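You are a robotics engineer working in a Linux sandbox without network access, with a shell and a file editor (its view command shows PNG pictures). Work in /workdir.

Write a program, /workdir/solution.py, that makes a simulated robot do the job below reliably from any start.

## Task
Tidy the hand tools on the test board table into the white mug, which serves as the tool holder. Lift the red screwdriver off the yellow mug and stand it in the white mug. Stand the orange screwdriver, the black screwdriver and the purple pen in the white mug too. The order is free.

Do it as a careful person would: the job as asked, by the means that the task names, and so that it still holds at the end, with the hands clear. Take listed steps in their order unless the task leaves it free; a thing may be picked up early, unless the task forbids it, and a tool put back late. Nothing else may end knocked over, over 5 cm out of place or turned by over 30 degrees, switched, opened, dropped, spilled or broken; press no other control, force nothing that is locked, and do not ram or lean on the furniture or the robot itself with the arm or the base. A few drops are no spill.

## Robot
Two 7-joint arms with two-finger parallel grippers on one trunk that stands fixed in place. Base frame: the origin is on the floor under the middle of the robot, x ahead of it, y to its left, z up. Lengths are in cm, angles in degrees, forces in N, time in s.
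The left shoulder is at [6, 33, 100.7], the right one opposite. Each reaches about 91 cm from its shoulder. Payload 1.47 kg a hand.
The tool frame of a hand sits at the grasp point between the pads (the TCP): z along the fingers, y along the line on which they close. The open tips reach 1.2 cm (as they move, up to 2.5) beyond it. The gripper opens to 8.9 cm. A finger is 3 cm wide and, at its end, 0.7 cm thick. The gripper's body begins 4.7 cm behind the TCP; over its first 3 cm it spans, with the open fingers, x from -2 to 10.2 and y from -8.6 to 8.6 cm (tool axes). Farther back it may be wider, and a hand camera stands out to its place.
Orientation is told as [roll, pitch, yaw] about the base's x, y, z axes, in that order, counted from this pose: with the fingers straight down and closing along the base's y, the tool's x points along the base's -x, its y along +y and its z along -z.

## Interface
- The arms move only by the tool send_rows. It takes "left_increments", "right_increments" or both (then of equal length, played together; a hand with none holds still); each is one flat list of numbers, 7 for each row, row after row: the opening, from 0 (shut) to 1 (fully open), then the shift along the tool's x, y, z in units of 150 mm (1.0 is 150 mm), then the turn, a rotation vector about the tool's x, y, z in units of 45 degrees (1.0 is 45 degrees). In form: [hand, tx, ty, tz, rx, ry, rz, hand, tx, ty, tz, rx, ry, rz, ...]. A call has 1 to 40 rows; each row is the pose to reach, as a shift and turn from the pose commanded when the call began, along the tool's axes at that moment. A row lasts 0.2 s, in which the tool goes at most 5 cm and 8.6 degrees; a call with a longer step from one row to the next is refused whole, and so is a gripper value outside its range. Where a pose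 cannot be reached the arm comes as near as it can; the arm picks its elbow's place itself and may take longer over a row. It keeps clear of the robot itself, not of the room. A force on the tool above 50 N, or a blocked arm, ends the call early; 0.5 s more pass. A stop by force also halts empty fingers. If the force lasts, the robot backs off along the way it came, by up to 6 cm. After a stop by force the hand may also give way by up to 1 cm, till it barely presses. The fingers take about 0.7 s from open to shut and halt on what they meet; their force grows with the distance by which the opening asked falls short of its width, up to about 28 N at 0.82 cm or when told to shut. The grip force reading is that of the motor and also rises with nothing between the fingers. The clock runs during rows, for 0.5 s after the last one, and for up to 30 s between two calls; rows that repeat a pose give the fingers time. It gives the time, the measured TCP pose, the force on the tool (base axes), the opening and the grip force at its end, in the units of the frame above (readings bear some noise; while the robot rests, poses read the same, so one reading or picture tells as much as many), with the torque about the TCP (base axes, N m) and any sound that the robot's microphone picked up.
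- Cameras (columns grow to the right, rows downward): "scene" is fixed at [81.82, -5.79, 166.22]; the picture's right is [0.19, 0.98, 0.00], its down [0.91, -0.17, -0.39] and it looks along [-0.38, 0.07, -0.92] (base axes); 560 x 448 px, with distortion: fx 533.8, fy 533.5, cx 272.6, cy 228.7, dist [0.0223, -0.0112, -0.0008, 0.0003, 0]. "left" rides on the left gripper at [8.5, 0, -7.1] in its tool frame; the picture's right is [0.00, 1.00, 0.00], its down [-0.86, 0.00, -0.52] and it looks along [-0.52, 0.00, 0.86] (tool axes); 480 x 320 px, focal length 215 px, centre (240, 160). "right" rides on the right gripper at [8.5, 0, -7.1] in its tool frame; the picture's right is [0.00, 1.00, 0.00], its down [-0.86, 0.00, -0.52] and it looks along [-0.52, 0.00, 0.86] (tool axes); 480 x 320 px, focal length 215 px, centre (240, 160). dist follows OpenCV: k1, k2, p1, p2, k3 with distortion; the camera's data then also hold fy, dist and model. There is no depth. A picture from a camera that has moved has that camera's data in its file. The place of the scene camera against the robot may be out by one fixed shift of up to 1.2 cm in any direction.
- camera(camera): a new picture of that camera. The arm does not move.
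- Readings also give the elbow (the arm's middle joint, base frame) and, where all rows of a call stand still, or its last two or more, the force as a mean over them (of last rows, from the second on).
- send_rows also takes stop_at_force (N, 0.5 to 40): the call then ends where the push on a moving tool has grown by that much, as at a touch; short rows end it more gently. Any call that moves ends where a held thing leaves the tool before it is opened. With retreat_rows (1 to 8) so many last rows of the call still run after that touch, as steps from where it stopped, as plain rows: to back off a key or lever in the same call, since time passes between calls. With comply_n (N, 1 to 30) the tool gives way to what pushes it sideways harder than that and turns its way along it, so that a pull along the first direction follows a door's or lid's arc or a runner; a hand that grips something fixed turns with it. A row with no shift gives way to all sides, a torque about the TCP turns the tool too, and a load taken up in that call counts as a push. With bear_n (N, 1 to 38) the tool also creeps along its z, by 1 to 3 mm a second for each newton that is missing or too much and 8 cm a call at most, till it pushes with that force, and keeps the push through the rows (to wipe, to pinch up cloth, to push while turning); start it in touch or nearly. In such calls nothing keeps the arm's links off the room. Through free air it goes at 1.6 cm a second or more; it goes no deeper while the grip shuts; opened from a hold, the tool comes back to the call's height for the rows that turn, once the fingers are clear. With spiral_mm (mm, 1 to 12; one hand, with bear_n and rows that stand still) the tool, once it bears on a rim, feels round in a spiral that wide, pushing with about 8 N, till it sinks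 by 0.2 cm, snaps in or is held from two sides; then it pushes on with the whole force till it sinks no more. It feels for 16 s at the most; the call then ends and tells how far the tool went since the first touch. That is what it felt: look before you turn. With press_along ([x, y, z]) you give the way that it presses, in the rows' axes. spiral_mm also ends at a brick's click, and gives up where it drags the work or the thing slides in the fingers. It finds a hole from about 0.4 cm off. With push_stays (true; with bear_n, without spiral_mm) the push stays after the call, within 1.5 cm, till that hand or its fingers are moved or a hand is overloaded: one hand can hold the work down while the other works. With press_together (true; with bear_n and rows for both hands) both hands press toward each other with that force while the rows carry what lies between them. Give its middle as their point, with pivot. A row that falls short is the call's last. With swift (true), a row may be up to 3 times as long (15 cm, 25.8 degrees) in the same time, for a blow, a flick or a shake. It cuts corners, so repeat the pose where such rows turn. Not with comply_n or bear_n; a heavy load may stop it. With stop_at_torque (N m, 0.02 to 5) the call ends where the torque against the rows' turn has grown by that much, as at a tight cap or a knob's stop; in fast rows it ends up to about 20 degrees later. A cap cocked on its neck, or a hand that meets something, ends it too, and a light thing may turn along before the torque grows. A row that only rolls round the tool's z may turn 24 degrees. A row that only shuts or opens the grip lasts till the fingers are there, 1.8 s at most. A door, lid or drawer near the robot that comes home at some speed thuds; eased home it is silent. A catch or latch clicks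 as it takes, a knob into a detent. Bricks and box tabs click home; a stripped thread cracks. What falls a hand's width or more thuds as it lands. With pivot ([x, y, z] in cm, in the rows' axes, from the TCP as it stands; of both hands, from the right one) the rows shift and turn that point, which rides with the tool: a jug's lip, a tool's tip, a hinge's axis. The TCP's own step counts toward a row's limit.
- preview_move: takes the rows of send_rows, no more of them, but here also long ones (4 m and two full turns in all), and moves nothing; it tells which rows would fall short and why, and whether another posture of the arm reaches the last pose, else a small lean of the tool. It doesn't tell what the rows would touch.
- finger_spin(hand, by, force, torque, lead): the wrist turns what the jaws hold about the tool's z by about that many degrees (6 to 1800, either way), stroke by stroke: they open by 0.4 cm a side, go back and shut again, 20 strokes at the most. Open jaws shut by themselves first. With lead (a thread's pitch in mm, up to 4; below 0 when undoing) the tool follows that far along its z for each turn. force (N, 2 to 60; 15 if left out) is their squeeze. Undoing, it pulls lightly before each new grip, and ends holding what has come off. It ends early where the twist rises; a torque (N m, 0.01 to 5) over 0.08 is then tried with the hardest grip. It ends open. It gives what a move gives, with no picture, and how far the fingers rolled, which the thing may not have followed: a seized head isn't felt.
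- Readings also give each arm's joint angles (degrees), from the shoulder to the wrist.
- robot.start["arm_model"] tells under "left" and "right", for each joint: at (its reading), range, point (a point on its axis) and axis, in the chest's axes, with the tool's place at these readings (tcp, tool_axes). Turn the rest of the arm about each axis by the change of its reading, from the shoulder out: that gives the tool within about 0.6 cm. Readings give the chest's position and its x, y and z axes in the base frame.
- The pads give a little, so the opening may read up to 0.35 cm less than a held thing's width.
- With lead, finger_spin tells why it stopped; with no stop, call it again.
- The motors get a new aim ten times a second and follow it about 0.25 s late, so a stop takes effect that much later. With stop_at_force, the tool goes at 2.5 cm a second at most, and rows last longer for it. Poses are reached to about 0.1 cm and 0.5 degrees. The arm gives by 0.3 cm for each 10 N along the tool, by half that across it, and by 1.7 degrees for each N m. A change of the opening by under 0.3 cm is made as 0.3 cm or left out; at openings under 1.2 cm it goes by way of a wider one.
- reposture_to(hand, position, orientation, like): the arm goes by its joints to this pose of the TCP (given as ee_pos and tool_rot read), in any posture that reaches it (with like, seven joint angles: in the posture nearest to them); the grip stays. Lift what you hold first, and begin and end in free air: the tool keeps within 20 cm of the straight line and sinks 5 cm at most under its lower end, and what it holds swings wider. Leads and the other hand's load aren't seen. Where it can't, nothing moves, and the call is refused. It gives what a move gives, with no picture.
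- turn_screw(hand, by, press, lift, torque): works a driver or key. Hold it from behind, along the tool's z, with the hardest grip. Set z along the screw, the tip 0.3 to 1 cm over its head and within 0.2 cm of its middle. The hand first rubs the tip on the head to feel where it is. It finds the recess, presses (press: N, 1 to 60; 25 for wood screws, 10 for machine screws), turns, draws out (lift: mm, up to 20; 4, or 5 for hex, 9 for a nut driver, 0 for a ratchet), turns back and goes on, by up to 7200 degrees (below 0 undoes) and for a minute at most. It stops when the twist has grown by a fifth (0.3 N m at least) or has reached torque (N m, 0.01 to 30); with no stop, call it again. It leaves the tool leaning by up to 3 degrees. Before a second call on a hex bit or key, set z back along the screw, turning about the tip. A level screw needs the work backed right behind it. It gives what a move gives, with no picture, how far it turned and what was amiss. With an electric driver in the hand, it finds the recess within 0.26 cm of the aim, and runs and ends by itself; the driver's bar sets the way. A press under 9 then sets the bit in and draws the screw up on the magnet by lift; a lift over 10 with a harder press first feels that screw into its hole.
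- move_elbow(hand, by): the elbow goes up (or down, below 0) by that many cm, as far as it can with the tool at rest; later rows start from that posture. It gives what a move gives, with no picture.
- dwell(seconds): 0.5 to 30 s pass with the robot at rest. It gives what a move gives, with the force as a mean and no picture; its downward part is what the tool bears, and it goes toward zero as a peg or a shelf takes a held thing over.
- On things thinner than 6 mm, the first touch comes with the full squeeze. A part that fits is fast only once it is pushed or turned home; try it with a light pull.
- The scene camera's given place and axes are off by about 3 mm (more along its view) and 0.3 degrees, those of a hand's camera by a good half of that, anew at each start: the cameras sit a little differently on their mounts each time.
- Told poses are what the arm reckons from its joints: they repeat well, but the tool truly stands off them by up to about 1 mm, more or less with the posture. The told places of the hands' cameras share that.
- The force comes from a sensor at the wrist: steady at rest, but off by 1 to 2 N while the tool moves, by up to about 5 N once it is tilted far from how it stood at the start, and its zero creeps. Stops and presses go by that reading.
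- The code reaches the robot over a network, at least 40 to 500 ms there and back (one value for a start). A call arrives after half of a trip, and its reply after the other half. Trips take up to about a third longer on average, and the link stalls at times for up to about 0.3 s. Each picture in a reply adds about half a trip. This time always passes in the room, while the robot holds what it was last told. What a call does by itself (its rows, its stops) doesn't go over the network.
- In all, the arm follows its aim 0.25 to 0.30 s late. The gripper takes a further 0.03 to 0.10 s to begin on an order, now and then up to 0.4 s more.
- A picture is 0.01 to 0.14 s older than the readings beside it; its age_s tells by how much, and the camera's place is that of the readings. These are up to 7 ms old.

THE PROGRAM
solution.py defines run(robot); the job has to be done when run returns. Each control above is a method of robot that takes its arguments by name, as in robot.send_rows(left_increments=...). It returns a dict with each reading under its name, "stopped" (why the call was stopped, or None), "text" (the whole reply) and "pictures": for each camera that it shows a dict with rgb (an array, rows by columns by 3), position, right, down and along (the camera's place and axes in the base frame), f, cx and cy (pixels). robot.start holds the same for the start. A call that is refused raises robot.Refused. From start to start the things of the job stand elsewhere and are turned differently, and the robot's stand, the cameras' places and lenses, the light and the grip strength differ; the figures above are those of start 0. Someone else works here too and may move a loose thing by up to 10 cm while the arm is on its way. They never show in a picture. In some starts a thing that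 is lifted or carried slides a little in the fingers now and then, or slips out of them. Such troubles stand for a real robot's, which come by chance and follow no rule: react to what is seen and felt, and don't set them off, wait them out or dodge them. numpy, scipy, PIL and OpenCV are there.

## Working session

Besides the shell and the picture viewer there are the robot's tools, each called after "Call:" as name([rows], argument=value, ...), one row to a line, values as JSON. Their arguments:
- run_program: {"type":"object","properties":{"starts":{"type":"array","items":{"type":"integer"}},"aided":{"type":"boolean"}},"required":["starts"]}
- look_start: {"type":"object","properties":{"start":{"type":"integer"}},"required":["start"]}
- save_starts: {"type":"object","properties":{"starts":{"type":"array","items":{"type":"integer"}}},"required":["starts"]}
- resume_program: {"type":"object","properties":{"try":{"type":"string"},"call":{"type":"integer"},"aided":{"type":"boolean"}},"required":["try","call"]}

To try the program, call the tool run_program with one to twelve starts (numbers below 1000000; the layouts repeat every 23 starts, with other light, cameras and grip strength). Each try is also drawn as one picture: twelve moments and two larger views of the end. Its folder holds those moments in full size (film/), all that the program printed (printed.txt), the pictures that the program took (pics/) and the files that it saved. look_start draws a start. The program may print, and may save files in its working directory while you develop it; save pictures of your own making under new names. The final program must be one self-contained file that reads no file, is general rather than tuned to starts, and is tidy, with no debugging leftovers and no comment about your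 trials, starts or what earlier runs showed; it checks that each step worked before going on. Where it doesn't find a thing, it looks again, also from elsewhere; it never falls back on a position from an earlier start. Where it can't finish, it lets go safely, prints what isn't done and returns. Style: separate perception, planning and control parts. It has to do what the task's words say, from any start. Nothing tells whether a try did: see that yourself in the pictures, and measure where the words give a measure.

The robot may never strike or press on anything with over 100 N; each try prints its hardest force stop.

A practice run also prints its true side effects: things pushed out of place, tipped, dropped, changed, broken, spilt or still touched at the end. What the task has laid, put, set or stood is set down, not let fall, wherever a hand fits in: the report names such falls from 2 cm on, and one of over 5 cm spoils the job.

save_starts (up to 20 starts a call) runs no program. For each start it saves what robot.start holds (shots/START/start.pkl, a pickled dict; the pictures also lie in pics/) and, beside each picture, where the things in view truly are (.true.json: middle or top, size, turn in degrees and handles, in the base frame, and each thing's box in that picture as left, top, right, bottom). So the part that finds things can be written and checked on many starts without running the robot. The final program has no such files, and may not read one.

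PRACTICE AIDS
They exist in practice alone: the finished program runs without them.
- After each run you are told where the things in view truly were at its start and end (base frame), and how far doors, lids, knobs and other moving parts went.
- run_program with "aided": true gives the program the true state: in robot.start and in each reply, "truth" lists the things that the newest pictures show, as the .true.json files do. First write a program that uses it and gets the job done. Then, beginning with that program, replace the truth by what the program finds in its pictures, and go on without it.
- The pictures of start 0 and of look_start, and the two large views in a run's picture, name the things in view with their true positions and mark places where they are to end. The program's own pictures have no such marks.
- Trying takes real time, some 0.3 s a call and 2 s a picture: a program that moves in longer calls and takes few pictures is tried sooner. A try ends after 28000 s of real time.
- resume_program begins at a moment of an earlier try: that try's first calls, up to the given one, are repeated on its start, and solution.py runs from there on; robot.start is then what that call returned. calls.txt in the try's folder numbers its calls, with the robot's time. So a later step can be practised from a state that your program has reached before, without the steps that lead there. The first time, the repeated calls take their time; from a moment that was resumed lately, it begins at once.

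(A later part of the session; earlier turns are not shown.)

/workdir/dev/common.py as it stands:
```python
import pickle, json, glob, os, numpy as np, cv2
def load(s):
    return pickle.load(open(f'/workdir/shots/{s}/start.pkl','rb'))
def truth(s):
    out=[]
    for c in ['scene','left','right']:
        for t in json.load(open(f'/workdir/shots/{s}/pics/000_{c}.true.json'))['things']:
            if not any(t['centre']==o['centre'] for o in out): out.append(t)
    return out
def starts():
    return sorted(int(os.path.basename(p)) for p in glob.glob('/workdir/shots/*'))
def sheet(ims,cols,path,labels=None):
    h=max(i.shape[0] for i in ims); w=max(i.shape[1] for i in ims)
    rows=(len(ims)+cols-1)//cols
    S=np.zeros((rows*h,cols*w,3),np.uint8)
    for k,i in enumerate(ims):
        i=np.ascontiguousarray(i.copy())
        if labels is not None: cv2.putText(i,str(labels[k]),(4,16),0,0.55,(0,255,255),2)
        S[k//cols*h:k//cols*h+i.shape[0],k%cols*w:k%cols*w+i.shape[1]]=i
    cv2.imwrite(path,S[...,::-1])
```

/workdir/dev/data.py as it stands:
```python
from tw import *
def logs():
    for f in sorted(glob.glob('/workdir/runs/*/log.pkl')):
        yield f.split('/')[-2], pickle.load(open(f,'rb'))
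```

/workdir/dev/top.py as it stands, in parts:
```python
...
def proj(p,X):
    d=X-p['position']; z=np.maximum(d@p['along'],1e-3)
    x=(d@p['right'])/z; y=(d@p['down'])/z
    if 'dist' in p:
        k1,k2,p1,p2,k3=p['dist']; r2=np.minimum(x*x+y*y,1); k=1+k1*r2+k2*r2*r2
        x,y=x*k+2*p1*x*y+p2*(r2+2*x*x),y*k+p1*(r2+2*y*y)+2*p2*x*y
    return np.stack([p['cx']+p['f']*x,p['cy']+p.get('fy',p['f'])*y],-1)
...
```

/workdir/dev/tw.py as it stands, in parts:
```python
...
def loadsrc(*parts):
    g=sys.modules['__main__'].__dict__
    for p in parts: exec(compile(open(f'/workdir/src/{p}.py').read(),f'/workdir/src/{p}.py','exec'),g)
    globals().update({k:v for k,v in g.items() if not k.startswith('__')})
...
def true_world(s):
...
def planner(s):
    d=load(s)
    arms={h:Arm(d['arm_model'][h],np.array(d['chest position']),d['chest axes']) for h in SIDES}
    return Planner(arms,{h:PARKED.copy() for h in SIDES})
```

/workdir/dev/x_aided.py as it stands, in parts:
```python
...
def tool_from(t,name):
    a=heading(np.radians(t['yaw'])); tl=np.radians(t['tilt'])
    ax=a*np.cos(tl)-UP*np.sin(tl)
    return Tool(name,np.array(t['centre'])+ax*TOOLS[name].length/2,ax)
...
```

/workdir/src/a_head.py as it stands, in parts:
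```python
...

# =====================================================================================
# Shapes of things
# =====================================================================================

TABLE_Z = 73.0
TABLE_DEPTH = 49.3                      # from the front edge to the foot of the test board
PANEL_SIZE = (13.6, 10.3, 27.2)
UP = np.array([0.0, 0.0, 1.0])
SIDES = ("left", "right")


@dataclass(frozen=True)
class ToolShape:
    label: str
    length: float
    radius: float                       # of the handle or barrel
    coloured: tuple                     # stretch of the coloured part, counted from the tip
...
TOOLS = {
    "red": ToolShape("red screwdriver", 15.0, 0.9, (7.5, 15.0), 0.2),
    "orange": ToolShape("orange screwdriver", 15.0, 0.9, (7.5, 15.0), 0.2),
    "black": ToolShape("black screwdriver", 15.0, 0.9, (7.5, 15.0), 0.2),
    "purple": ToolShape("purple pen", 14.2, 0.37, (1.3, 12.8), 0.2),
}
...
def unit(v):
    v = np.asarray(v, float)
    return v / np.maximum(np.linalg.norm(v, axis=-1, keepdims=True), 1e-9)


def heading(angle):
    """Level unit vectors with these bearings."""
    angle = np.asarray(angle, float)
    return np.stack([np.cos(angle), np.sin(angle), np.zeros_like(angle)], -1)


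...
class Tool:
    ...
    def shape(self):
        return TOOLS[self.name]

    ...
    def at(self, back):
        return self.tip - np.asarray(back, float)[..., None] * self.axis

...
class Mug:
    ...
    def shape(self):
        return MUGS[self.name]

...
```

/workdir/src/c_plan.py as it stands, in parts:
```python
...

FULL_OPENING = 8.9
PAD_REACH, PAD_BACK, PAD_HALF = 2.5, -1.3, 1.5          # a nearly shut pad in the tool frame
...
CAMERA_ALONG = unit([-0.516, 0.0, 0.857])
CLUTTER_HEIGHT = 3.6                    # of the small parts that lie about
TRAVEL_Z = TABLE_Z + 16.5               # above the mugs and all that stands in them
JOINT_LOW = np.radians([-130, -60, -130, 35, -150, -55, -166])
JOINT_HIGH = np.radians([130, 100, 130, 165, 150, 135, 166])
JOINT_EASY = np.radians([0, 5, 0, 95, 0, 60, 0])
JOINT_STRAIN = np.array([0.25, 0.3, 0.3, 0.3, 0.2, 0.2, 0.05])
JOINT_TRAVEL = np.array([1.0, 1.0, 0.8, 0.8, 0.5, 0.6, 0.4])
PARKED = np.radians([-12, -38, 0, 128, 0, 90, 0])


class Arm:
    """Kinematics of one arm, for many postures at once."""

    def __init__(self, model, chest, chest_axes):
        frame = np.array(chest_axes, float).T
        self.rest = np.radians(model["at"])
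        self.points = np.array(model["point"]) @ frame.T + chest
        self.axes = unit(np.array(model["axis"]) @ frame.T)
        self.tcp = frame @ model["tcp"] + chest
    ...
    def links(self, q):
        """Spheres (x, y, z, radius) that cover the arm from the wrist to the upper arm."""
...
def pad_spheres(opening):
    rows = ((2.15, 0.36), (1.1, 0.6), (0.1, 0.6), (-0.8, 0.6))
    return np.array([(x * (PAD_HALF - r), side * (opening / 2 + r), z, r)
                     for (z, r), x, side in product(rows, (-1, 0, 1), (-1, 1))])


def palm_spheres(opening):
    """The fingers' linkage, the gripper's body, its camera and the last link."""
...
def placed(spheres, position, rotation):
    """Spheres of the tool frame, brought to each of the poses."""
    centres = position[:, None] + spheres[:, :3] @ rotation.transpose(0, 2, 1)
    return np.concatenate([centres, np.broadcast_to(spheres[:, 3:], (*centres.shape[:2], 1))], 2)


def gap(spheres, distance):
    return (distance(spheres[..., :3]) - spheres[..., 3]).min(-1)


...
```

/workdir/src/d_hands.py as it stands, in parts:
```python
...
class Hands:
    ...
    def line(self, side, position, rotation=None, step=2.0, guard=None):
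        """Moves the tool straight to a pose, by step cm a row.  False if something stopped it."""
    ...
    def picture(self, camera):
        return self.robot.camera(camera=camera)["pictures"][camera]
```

View /workdir/v/a.png

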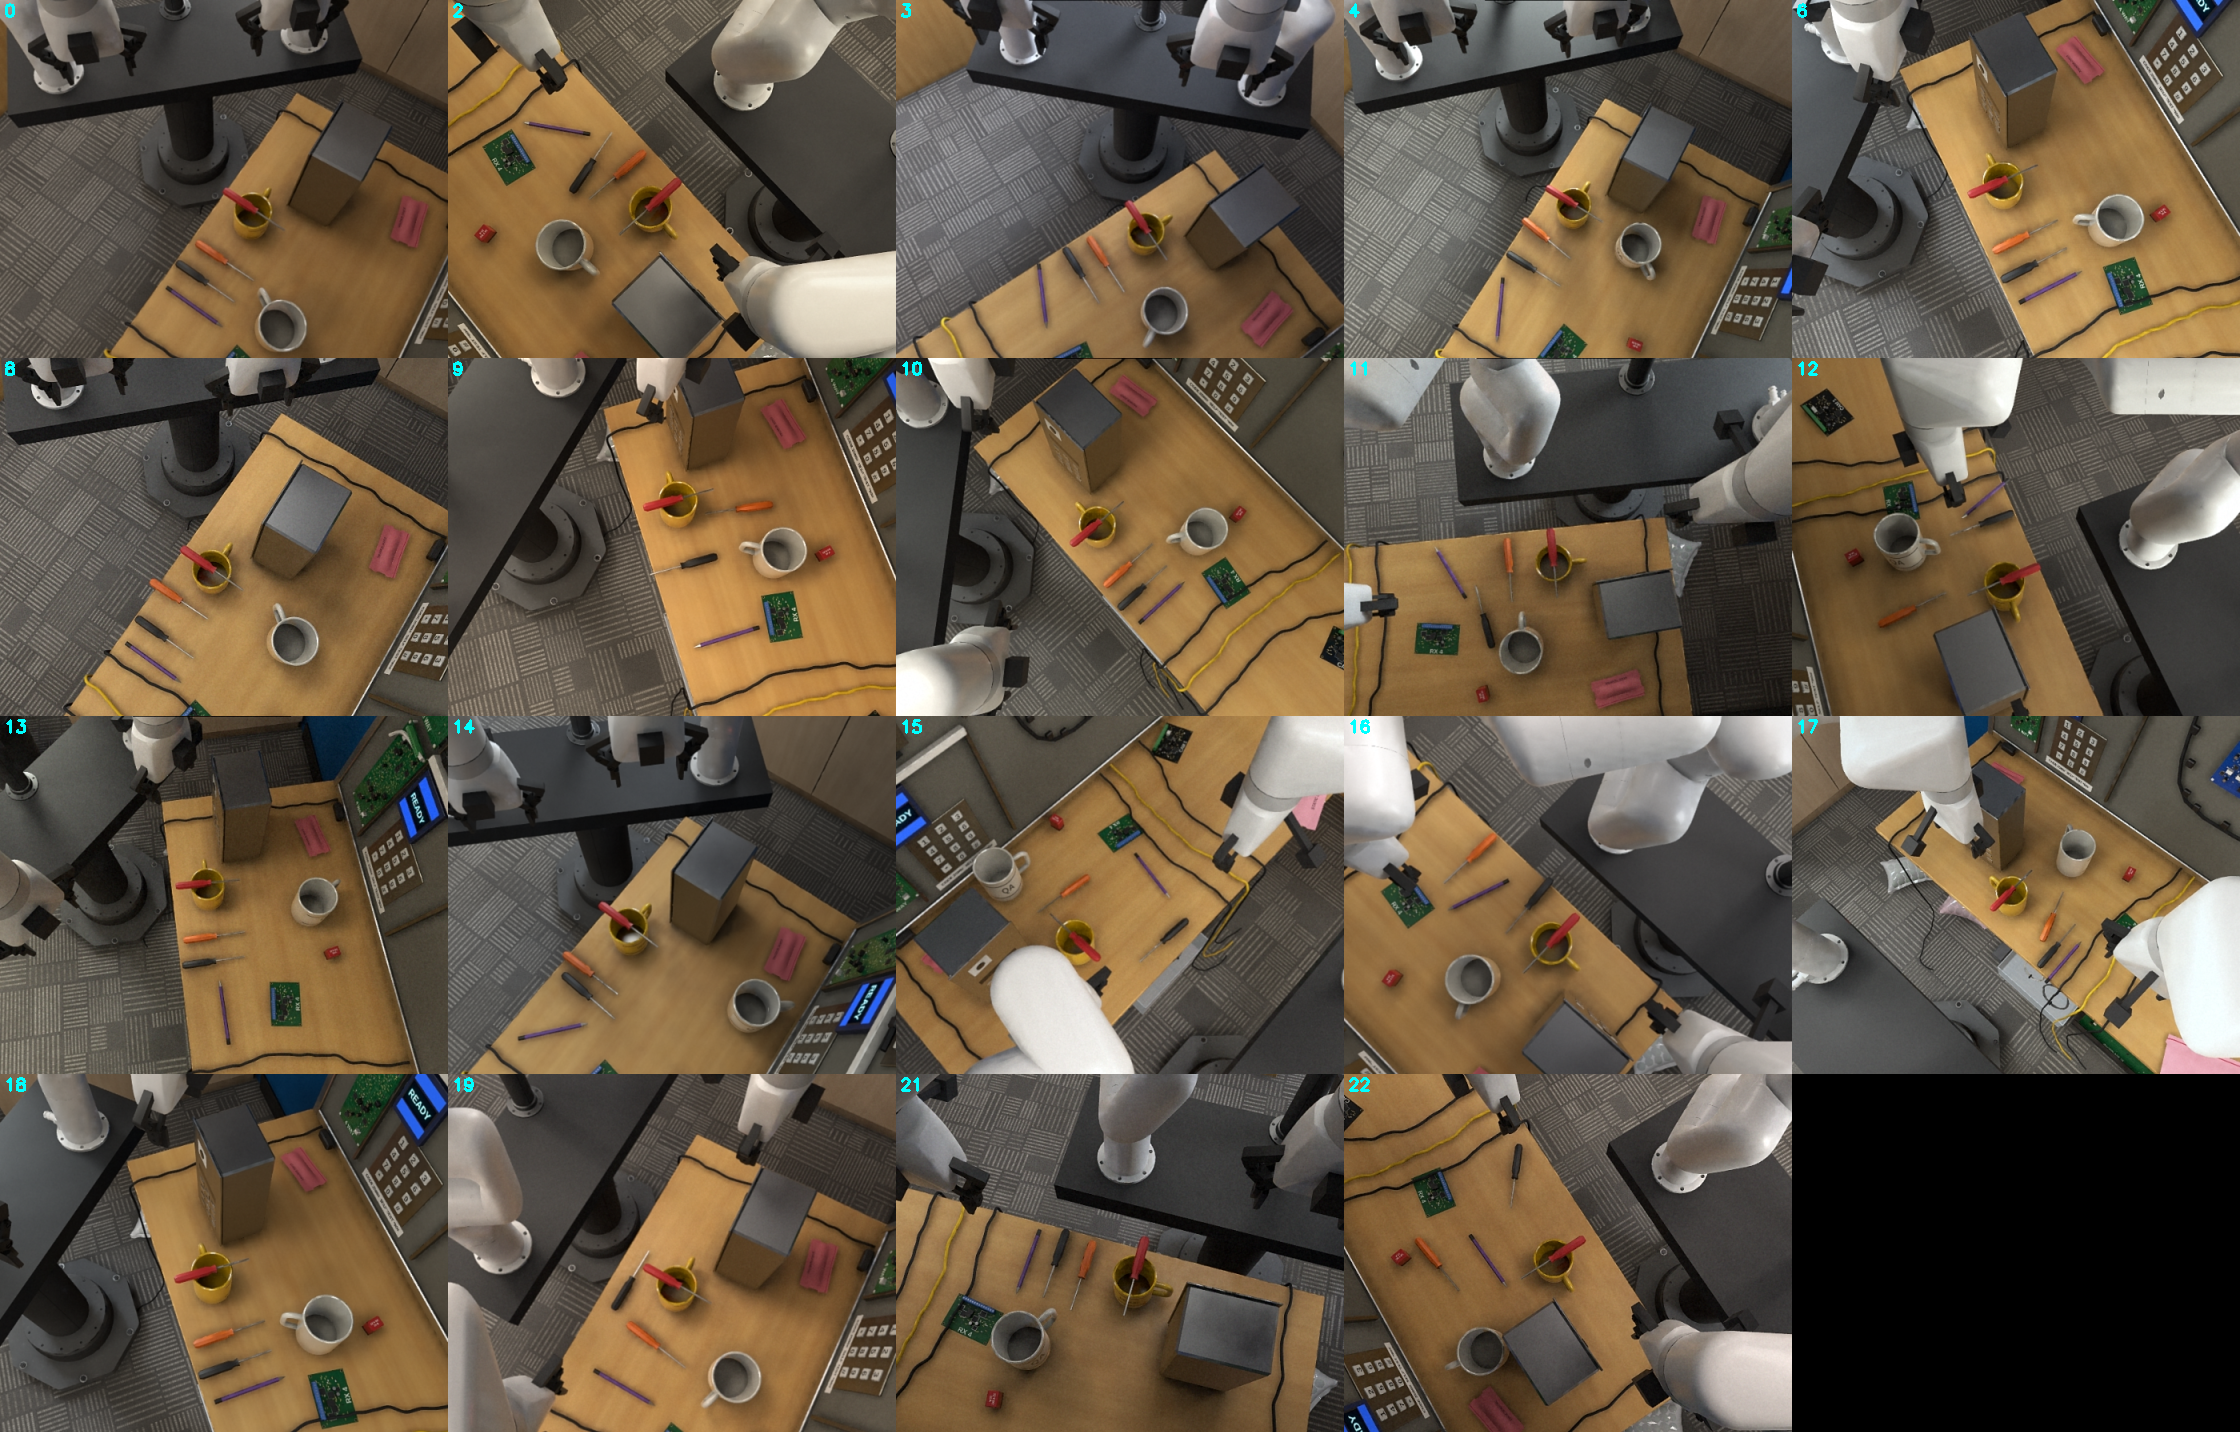

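```bash
cd /workdir/dev; cat > col.py <<'E'
from data import *
from top import proj
loadsrc('a_head','c_plan')
np.set_printoptions(precision=2,suppress=True,linewidth=170)
WOOD=np.array([150,111,62.])
def balance(p):
    H=cv2.cvtColor(np.float32(p['rgb']/255),cv2.COLOR_RGB2HSV)
    m=(H[...,0]>24)&(H[...,0]<42)&(H[...,1]>0.45)&(H[...,2]>0.25)
    if m.mean()<0.03: return None
    return p['rgb']*(WOOD/np.median(p['rgb'][m],0))
def samp(p,im,X):
    px=proj(p,X); h,w=p['rgb'].shape[:2]
    ok=(px[:,0]>2)&(px[:,0]<w-3)&(px[:,1]>2)&(px[:,1]<h-3)&((X-p['position'])@p['along']>1)
    return im[px[ok,1].round().astype(int),px[ok,0].round().astype(int)].astype(float)
D={}
for name,L in logs():
    for e in L:
        if e['tag'].split()[0] not in('near',): continue
        n=e['tag'].split()[1]
        (c,p),=e['pictures'].items(); im=balance(p)
        if im is None: continue
        rods=[t for t in e['truth'] if t['name']==('pen' if n=='purple' else 'terminal screwdriver')]
        t=min(rods,key=lambda t:np.linalg.norm(np.array(t['centre'])[:2]-e['state'][c+'_ee_pos'][:2]))
        if t['tilt']>8: continue
        T=tool_from(t,n); side=np.cross(T.axis,UP); r=T.shape.radius
        X=np.vstack([T.at(np.linspace(8.5,12.5,15))+k*r*side for k in(-.4,0,.4)])
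        D.setdefault(n,[]).append(samp(p,im,X))
        if n in('orange','black'):
            D.setdefault('shaft',[]).append(samp(p,im,T.at(np.linspace(1,6,30))))
            D.setdefault('wood',[]).append(samp(p,im,np.vstack([T.at(np.linspace(1,6,30))+k*side for k in(-1.5,1.5)])))
for s in starts():
    w=true_world(s); p=load(s)['pictures']['scene']; im=balance(p)
    for n,m in w.mugs.items():
        D.setdefault(n+' rim',[]).append(samp(p,im,m.rim+heading(np.linspace(0,6.3,50))*(m.shape.radius-.4)))
    D.setdefault('paneltop',[]).append(samp(p,im,np.array([*w.panel.xy,100.2])+heading(np.linspace(0,6.3,50))*3))
im=np.full((900,900,3),255,np.uint8)
for k,(n,v) in enumerate(D.items()):
    v=np.vstack(v); S=v.sum(1)+20; u=(v[:,0]-v[:,1])/S; w=(v[:,1]-v[:,2])/S
    print(n,len(v),np.median(v,0),'u',np.percentile(u,[5,50,95]),'v',np.percentile(w,[5,50,95]),'bright',np.percentile(v.sum(1)/WOOD.sum(),[5,50,95]))
    for a,b,c in zip(u,w,v): cv2.circle(im,(int(200+a*1000),int(450-b*1000)),1,tuple(int(x) for x in np.clip(c[::-1],0,230)),-1)
cv2.imwrite('../v/a.png',im)
# profiles
ims=[]
from top import top
for name,L in logs():
    for e in L:
        if e['tag'].startswith('near') and name[-2:] in('t0','15'):
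            n=e['tag'].split()[1]; (c,p),=e['pictures'].items()
            rods=[t for t in e['truth'] if t['name']==('pen' if n=='purple' else 'terminal screwdriver')]
            t=min(rods,key=lambda t:np.linalg.norm(np.array(t['centre'])[:2]-e['state'][c+'_ee_pos'][:2]))
            T=tool_from(t,n)
            U,V=np.meshgrid(np.arange(-1,16.5,.02),np.arange(-1.6,1.6,.02))
            px=proj(p,T.at(U)+V[...,None]*unit(np.cross(T.axis,UP))).astype(np.float32)
            o=cv2.remap(p['rgb'],px[...,0],px[...,1],cv2.INTER_CUBIC)
            for u in range(0,16): cv2.line(o,(50+50*u,0),(50+50*u,18),(0,255,0),1)
            for v in(-1,-.5,0,.5,1): cv2.line(o,(0,int(80+50*v)),(15,int(80+50*v)),(0,255,0),1)
            ims.append(o); print(n,t['size'],t['centre'][2],t['tilt'])
sheet(ims,2,'../v/b.png')
E
python col.py
```

```text
red 315 [123.8   41.    38.75] u [0.27 0.35 0.44] v [-0.    0.02  0.03] bright [0.5  0.64 0.87]
orange 315 [172.5   84.24  38.75] u [0.21 0.28 0.36] v [0.09 0.14 0.2 ] bright [0.63 0.92 1.37]
shaft 374 [118.97  98.87  79.32] u [0.   0.05 0.1 ] v [0.01 0.05 0.12] bright [0.72 0.91 2.2 ]
wood 748 [152.62 113.82  64.07] u [0.1  0.11 0.12] v [0.12 0.14 0.15] bright [0.88 1.02 1.24]
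black 315 [37.5  35.15 32.  ] u [0.   0.02 0.04] v [0.01 0.02 0.06] bright [0.2  0.33 0.55]
purple 405 [75.   50.23 86.2 ] u [0.09 0.11 0.14] v [-0.17 -0.15 -0.02] bright [0.42 0.65 0.82]
white rim 1650 [120.43 108.23  89.32] u [0.01 0.02 0.1 ] v [0.03 0.05 0.12] bright [0.39 0.98 1.6 ]
yellow rim 1650 [114.35  75.89  23.83] u [0.07 0.13 0.41] v [0.02 0.24 0.37] bright [0.26 0.66 1.22]
paneltop 1645 [73.96 71.13 67.36] u [-0.01  0.01  0.03] v [-0.01  0.01  0.03] bright [0.45 0.66 1.05]
red [15.0, 1.8, 1.8] 82.7 6
orange [15.0, 1.8, 1.8] 73.9 0
black [15.0, 1.8, 1.8] 73.9 0
purple [14.2, 0.8, 0.7] 73.4 0
red [15.0, 1.8, 1.8] 82.7 6
orange [15.0, 1.8, 1.8] 73.9 0
black [15.0, 1.8, 1.8] 73.9 0
purple [14.2, 0.8, 0.7] 73.4 0
```

View /workdir/v/b.png

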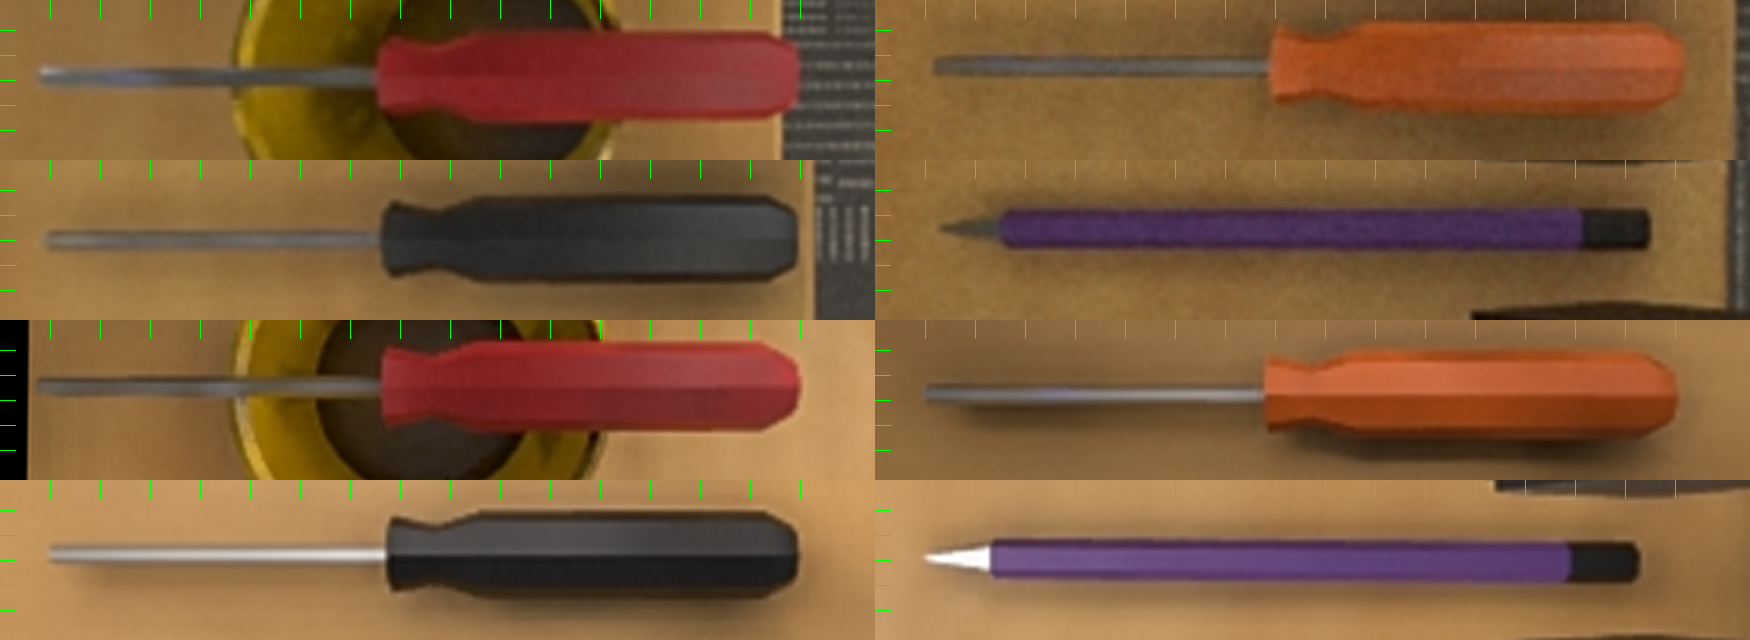

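```bash
cd /workdir; python - <<'E'
a=open('src/a_head.py').read(); c=open('src/c_plan.py').read()
# move robot geometry into the shapes part
i=c.index("class Arm:"); j=c.index("def gap(spheres")
robot=c[i:j]
consts=c[c.index("FULL_OPENING ="):c.index("class Arm:")]
c=c[:c.index("FULL_OPENING =")]+'''CLUTTER_HEIGHT = 3.6                    # of the small parts that lie about
TRAVEL_Z = TABLE_Z + 16.5               # above the mugs and all that stands in them
JOINT_STRAIN = np.array([0.25, 0.3, 0.3, 0.3, 0.2, 0.2, 0.05])
JOINT_TRAVEL = np.array([1.0, 1.0, 0.8, 0.8, 0.5, 0.6, 0.4])
PARKED = np.radians([-12, -38, 0, 128, 0, 90, 0])


'''+c[j:]
a=a.rstrip('\n')+'''


# =====================================================================================
# Shape of the robot
# =====================================================================================

FULL_OPENING = 8.9
PAD_REACH, PAD_HALF = 2.5, 1.5          # end and half width of a nearly shut pad in the tool frame
CAMERA_PLACE = np.array([8.5, 0.0, -7.1])
JOINT_LOW = np.radians([-130, -60, -130, 35, -150, -55, -166])
JOINT_HIGH = np.radians([130, 100, 130, 165, 150, 135, 166])
JOINT_EASY = np.radians([0, 5, 0, 95, 0, 60, 0])


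'''+robot.rstrip('\n')+'\n'
a=a.replace("(7.5, 15.0), 0.2)","(6.75, 15.0), 0.18)").replace('14.2, 0.37, (1.3, 12.8), 0.2)','14.2, 0.37, (1.3, 12.9), 0.18)')
open('src/a_head.py','w').write(a); open('src/c_plan.py','w').write(c)
E
cat > src/b_see.py <<'E'


# =====================================================================================
# Perception
# =====================================================================================

WOOD = np.array([150.0, 111.0, 62.0])   # every picture is balanced so that the table has this colour
CHROMA = {"wood": (0.11, 0.14), "grey": (0.02, 0.02), "red": (0.34, 0.01), "orange": (0.28, 0.14),
          "purple": (0.11, -0.13), "yellow": (0.12, 0.28), "green": (-0.2, 0.12), "blue": (-0.12, -0.17)}
BALL = unit([p for p in product((-1, 0, 1), repeat=3) if any(p)])


class View:
    """A picture as maps of how much each pixel has of a colour; NaN where the robot covers it."""

    def __init__(self, picture, covers):
        self.eye = np.array(picture["position"], float)
        self.frame = np.array([picture[key] for key in ("right", "down", "along")], float).T
        self.focal = np.array([picture["f"], picture.get("fy", picture["f"])])
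        self.centre = np.array([picture["cx"], picture["cy"]])
        self.distortion = picture.get("dist")
        self.maps = self.colours(np.asarray(picture["rgb"]))
        covered = np.zeros(self.maps["wood"].shape, np.uint8)
        for *centre, radius in covers:
            outline = self.project(centre + 1.1 * radius * BALL)
            outline = outline[np.isfinite(outline[:, 0])]
            if len(outline) > 2 and np.linalg.norm(centre - self.eye) > radius + 2.5:
                cv2.fillConvexPoly(covered, cv2.convexHull(np.clip(outline, -3e3, 3e3).round().astype(np.int32)), 1)
        for image in self.maps.values():
            image[covered > 0] = np.nan

    @staticmethod
    def colours(rgb):
        hue, saturation, value = cv2.split(cv2.cvtColor(np.float32(rgb / 255), cv2.COLOR_RGB2HSV))
        wooden = (hue > 24) & (hue < 42) & (saturation > 0.44) & (value > 0.22)
        gain = WOOD / np.median(rgb[wooden], 0) if wooden.mean() > 0.02 else 1.0
        red, green, blue = cv2.split(cv2.GaussianBlur(np.float32(rgb * gain), (0, 0), 0.6))
        total = red + green + blue
        u, v = (red - green) / (total + 20), (green - blue) / (total + 20)
        apart = np.array([(u - a) ** 2 + (v - b) ** 2 for a, b in CHROMA.values()])
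        weights = np.exp((apart.min(0) - apart) / (2 * 0.05 ** 2))
        maps = dict(zip(CHROMA, weights / weights.sum(0)))
        bright = total / WOOD.sum()
        maps["pale"] = np.clip(1.1 - np.hypot(u, v) / 0.17, 0, 1)
        maps["black"] = maps["grey"] * np.clip((0.85 - bright) / 0.45, 0, 1)
        maps["white"] = np.clip(1.6 * maps["pale"], 0, 1) * np.clip(bright / 0.9, 0, 1)
        maps["light"] = np.log(bright + 0.1)
        return {name: np.float32(image) for name, image in maps.items()}

    def project(self, points):
        local = (points - self.eye) @ self.frame
        flat = local[..., :2] / np.where(local[..., 2:] > 0.5, local[..., 2:], np.nan)
        if self.distortion is not None:
            k1, k2, p1, p2, k3 = self.distortion
            x, y = flat[..., 0], flat[..., 1]
            r2 = np.minimum(x * x + y * y, 1)
            skew = np.stack([2 * p1 * x * y + p2 * (r2 + 2 * x * x), p1 * (r2 + 2 * y * y) + 2 * p2 * x * y], -1)
            flat = flat * (1 + r2 * (k1 + r2 * (k2 + r2 * k3)))[..., None] + skew
        return flat * self.focal + self.centre

    def sample(self, colour, points):
        """The map's values where these points show; NaN where they do not."""
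        pixels = np.float32(np.clip(np.nan_to_num(self.project(points), nan=-9), -9, 9e3)).reshape(-1, 2)
        padded = np.resize(pixels, (-(-len(pixels) // 512), 512, 2))
        values = cv2.remap(self.maps[colour], padded, None, cv2.INTER_LINEAR, borderValue=np.nan)
        return values.ravel()[:len(pixels)].reshape(points.shape[:-1])

    def step(self, colour, edge, outward, reaches):
        """How much more of the colour there is just inside the edge points than just outside."""
        offsets = np.multiply.outer(reaches, np.broadcast_to(outward, edge.shape))
        return (self.sample(colour, edge - offsets) - self.sample(colour, edge + offsets)).mean(0)

    def pixel(self, points):
        """The size of a pixel at these points."""
        return np.linalg.norm(points - self.eye, axis=-1) / self.focal[0]
E
cd dev; cat > t_mask.py <<'E'
from data import *
loadsrc('a_head','b_see','c_plan')
def covers(state,arms):
    out=[]
    for side in SIDES:
        q=np.radians(state[side+'_joint angles']); w=state[side+'_grip_width']
        pos=np.array(state[side+'_ee_pos']); R=Rotation.from_euler('xyz',state[side+'_tool_rot'],degrees=True).as_matrix()@np.diag([-1.,1,-1])
        out+=[placed(np.vstack([pad_spheres(w),palm_spheres(w)]),pos[None],R[None])[0],arms[side].links(q)[0]]
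    return np.vstack(out)
if __name__=='__main__':
    name,L=[x for x in logs() if x[0]=='008_start11'][0]
    arms=planner(11).arms; ims=[];lab=[]
    for i in (0,1,4,5,7,16,44,48,50,54):
        e=L[i]
        for c,p in e['pictures'].items():
            t=time.time(); v=View(p,covers(e['state'],arms)); t=time.time()-t
            im=np.clip(p['rgb']*1.5,0,255).astype(np.uint8); m=np.isnan(v.maps['wood']); im[m]=im[m]*0.6+(0,70,0); ims.append(im); lab.append(f"{i} {e['tag']} {t:.2f}")
    sheet(ims,4,'../v/a.png',lab)
E
python t_mask.py
```

```text
(no output)
```

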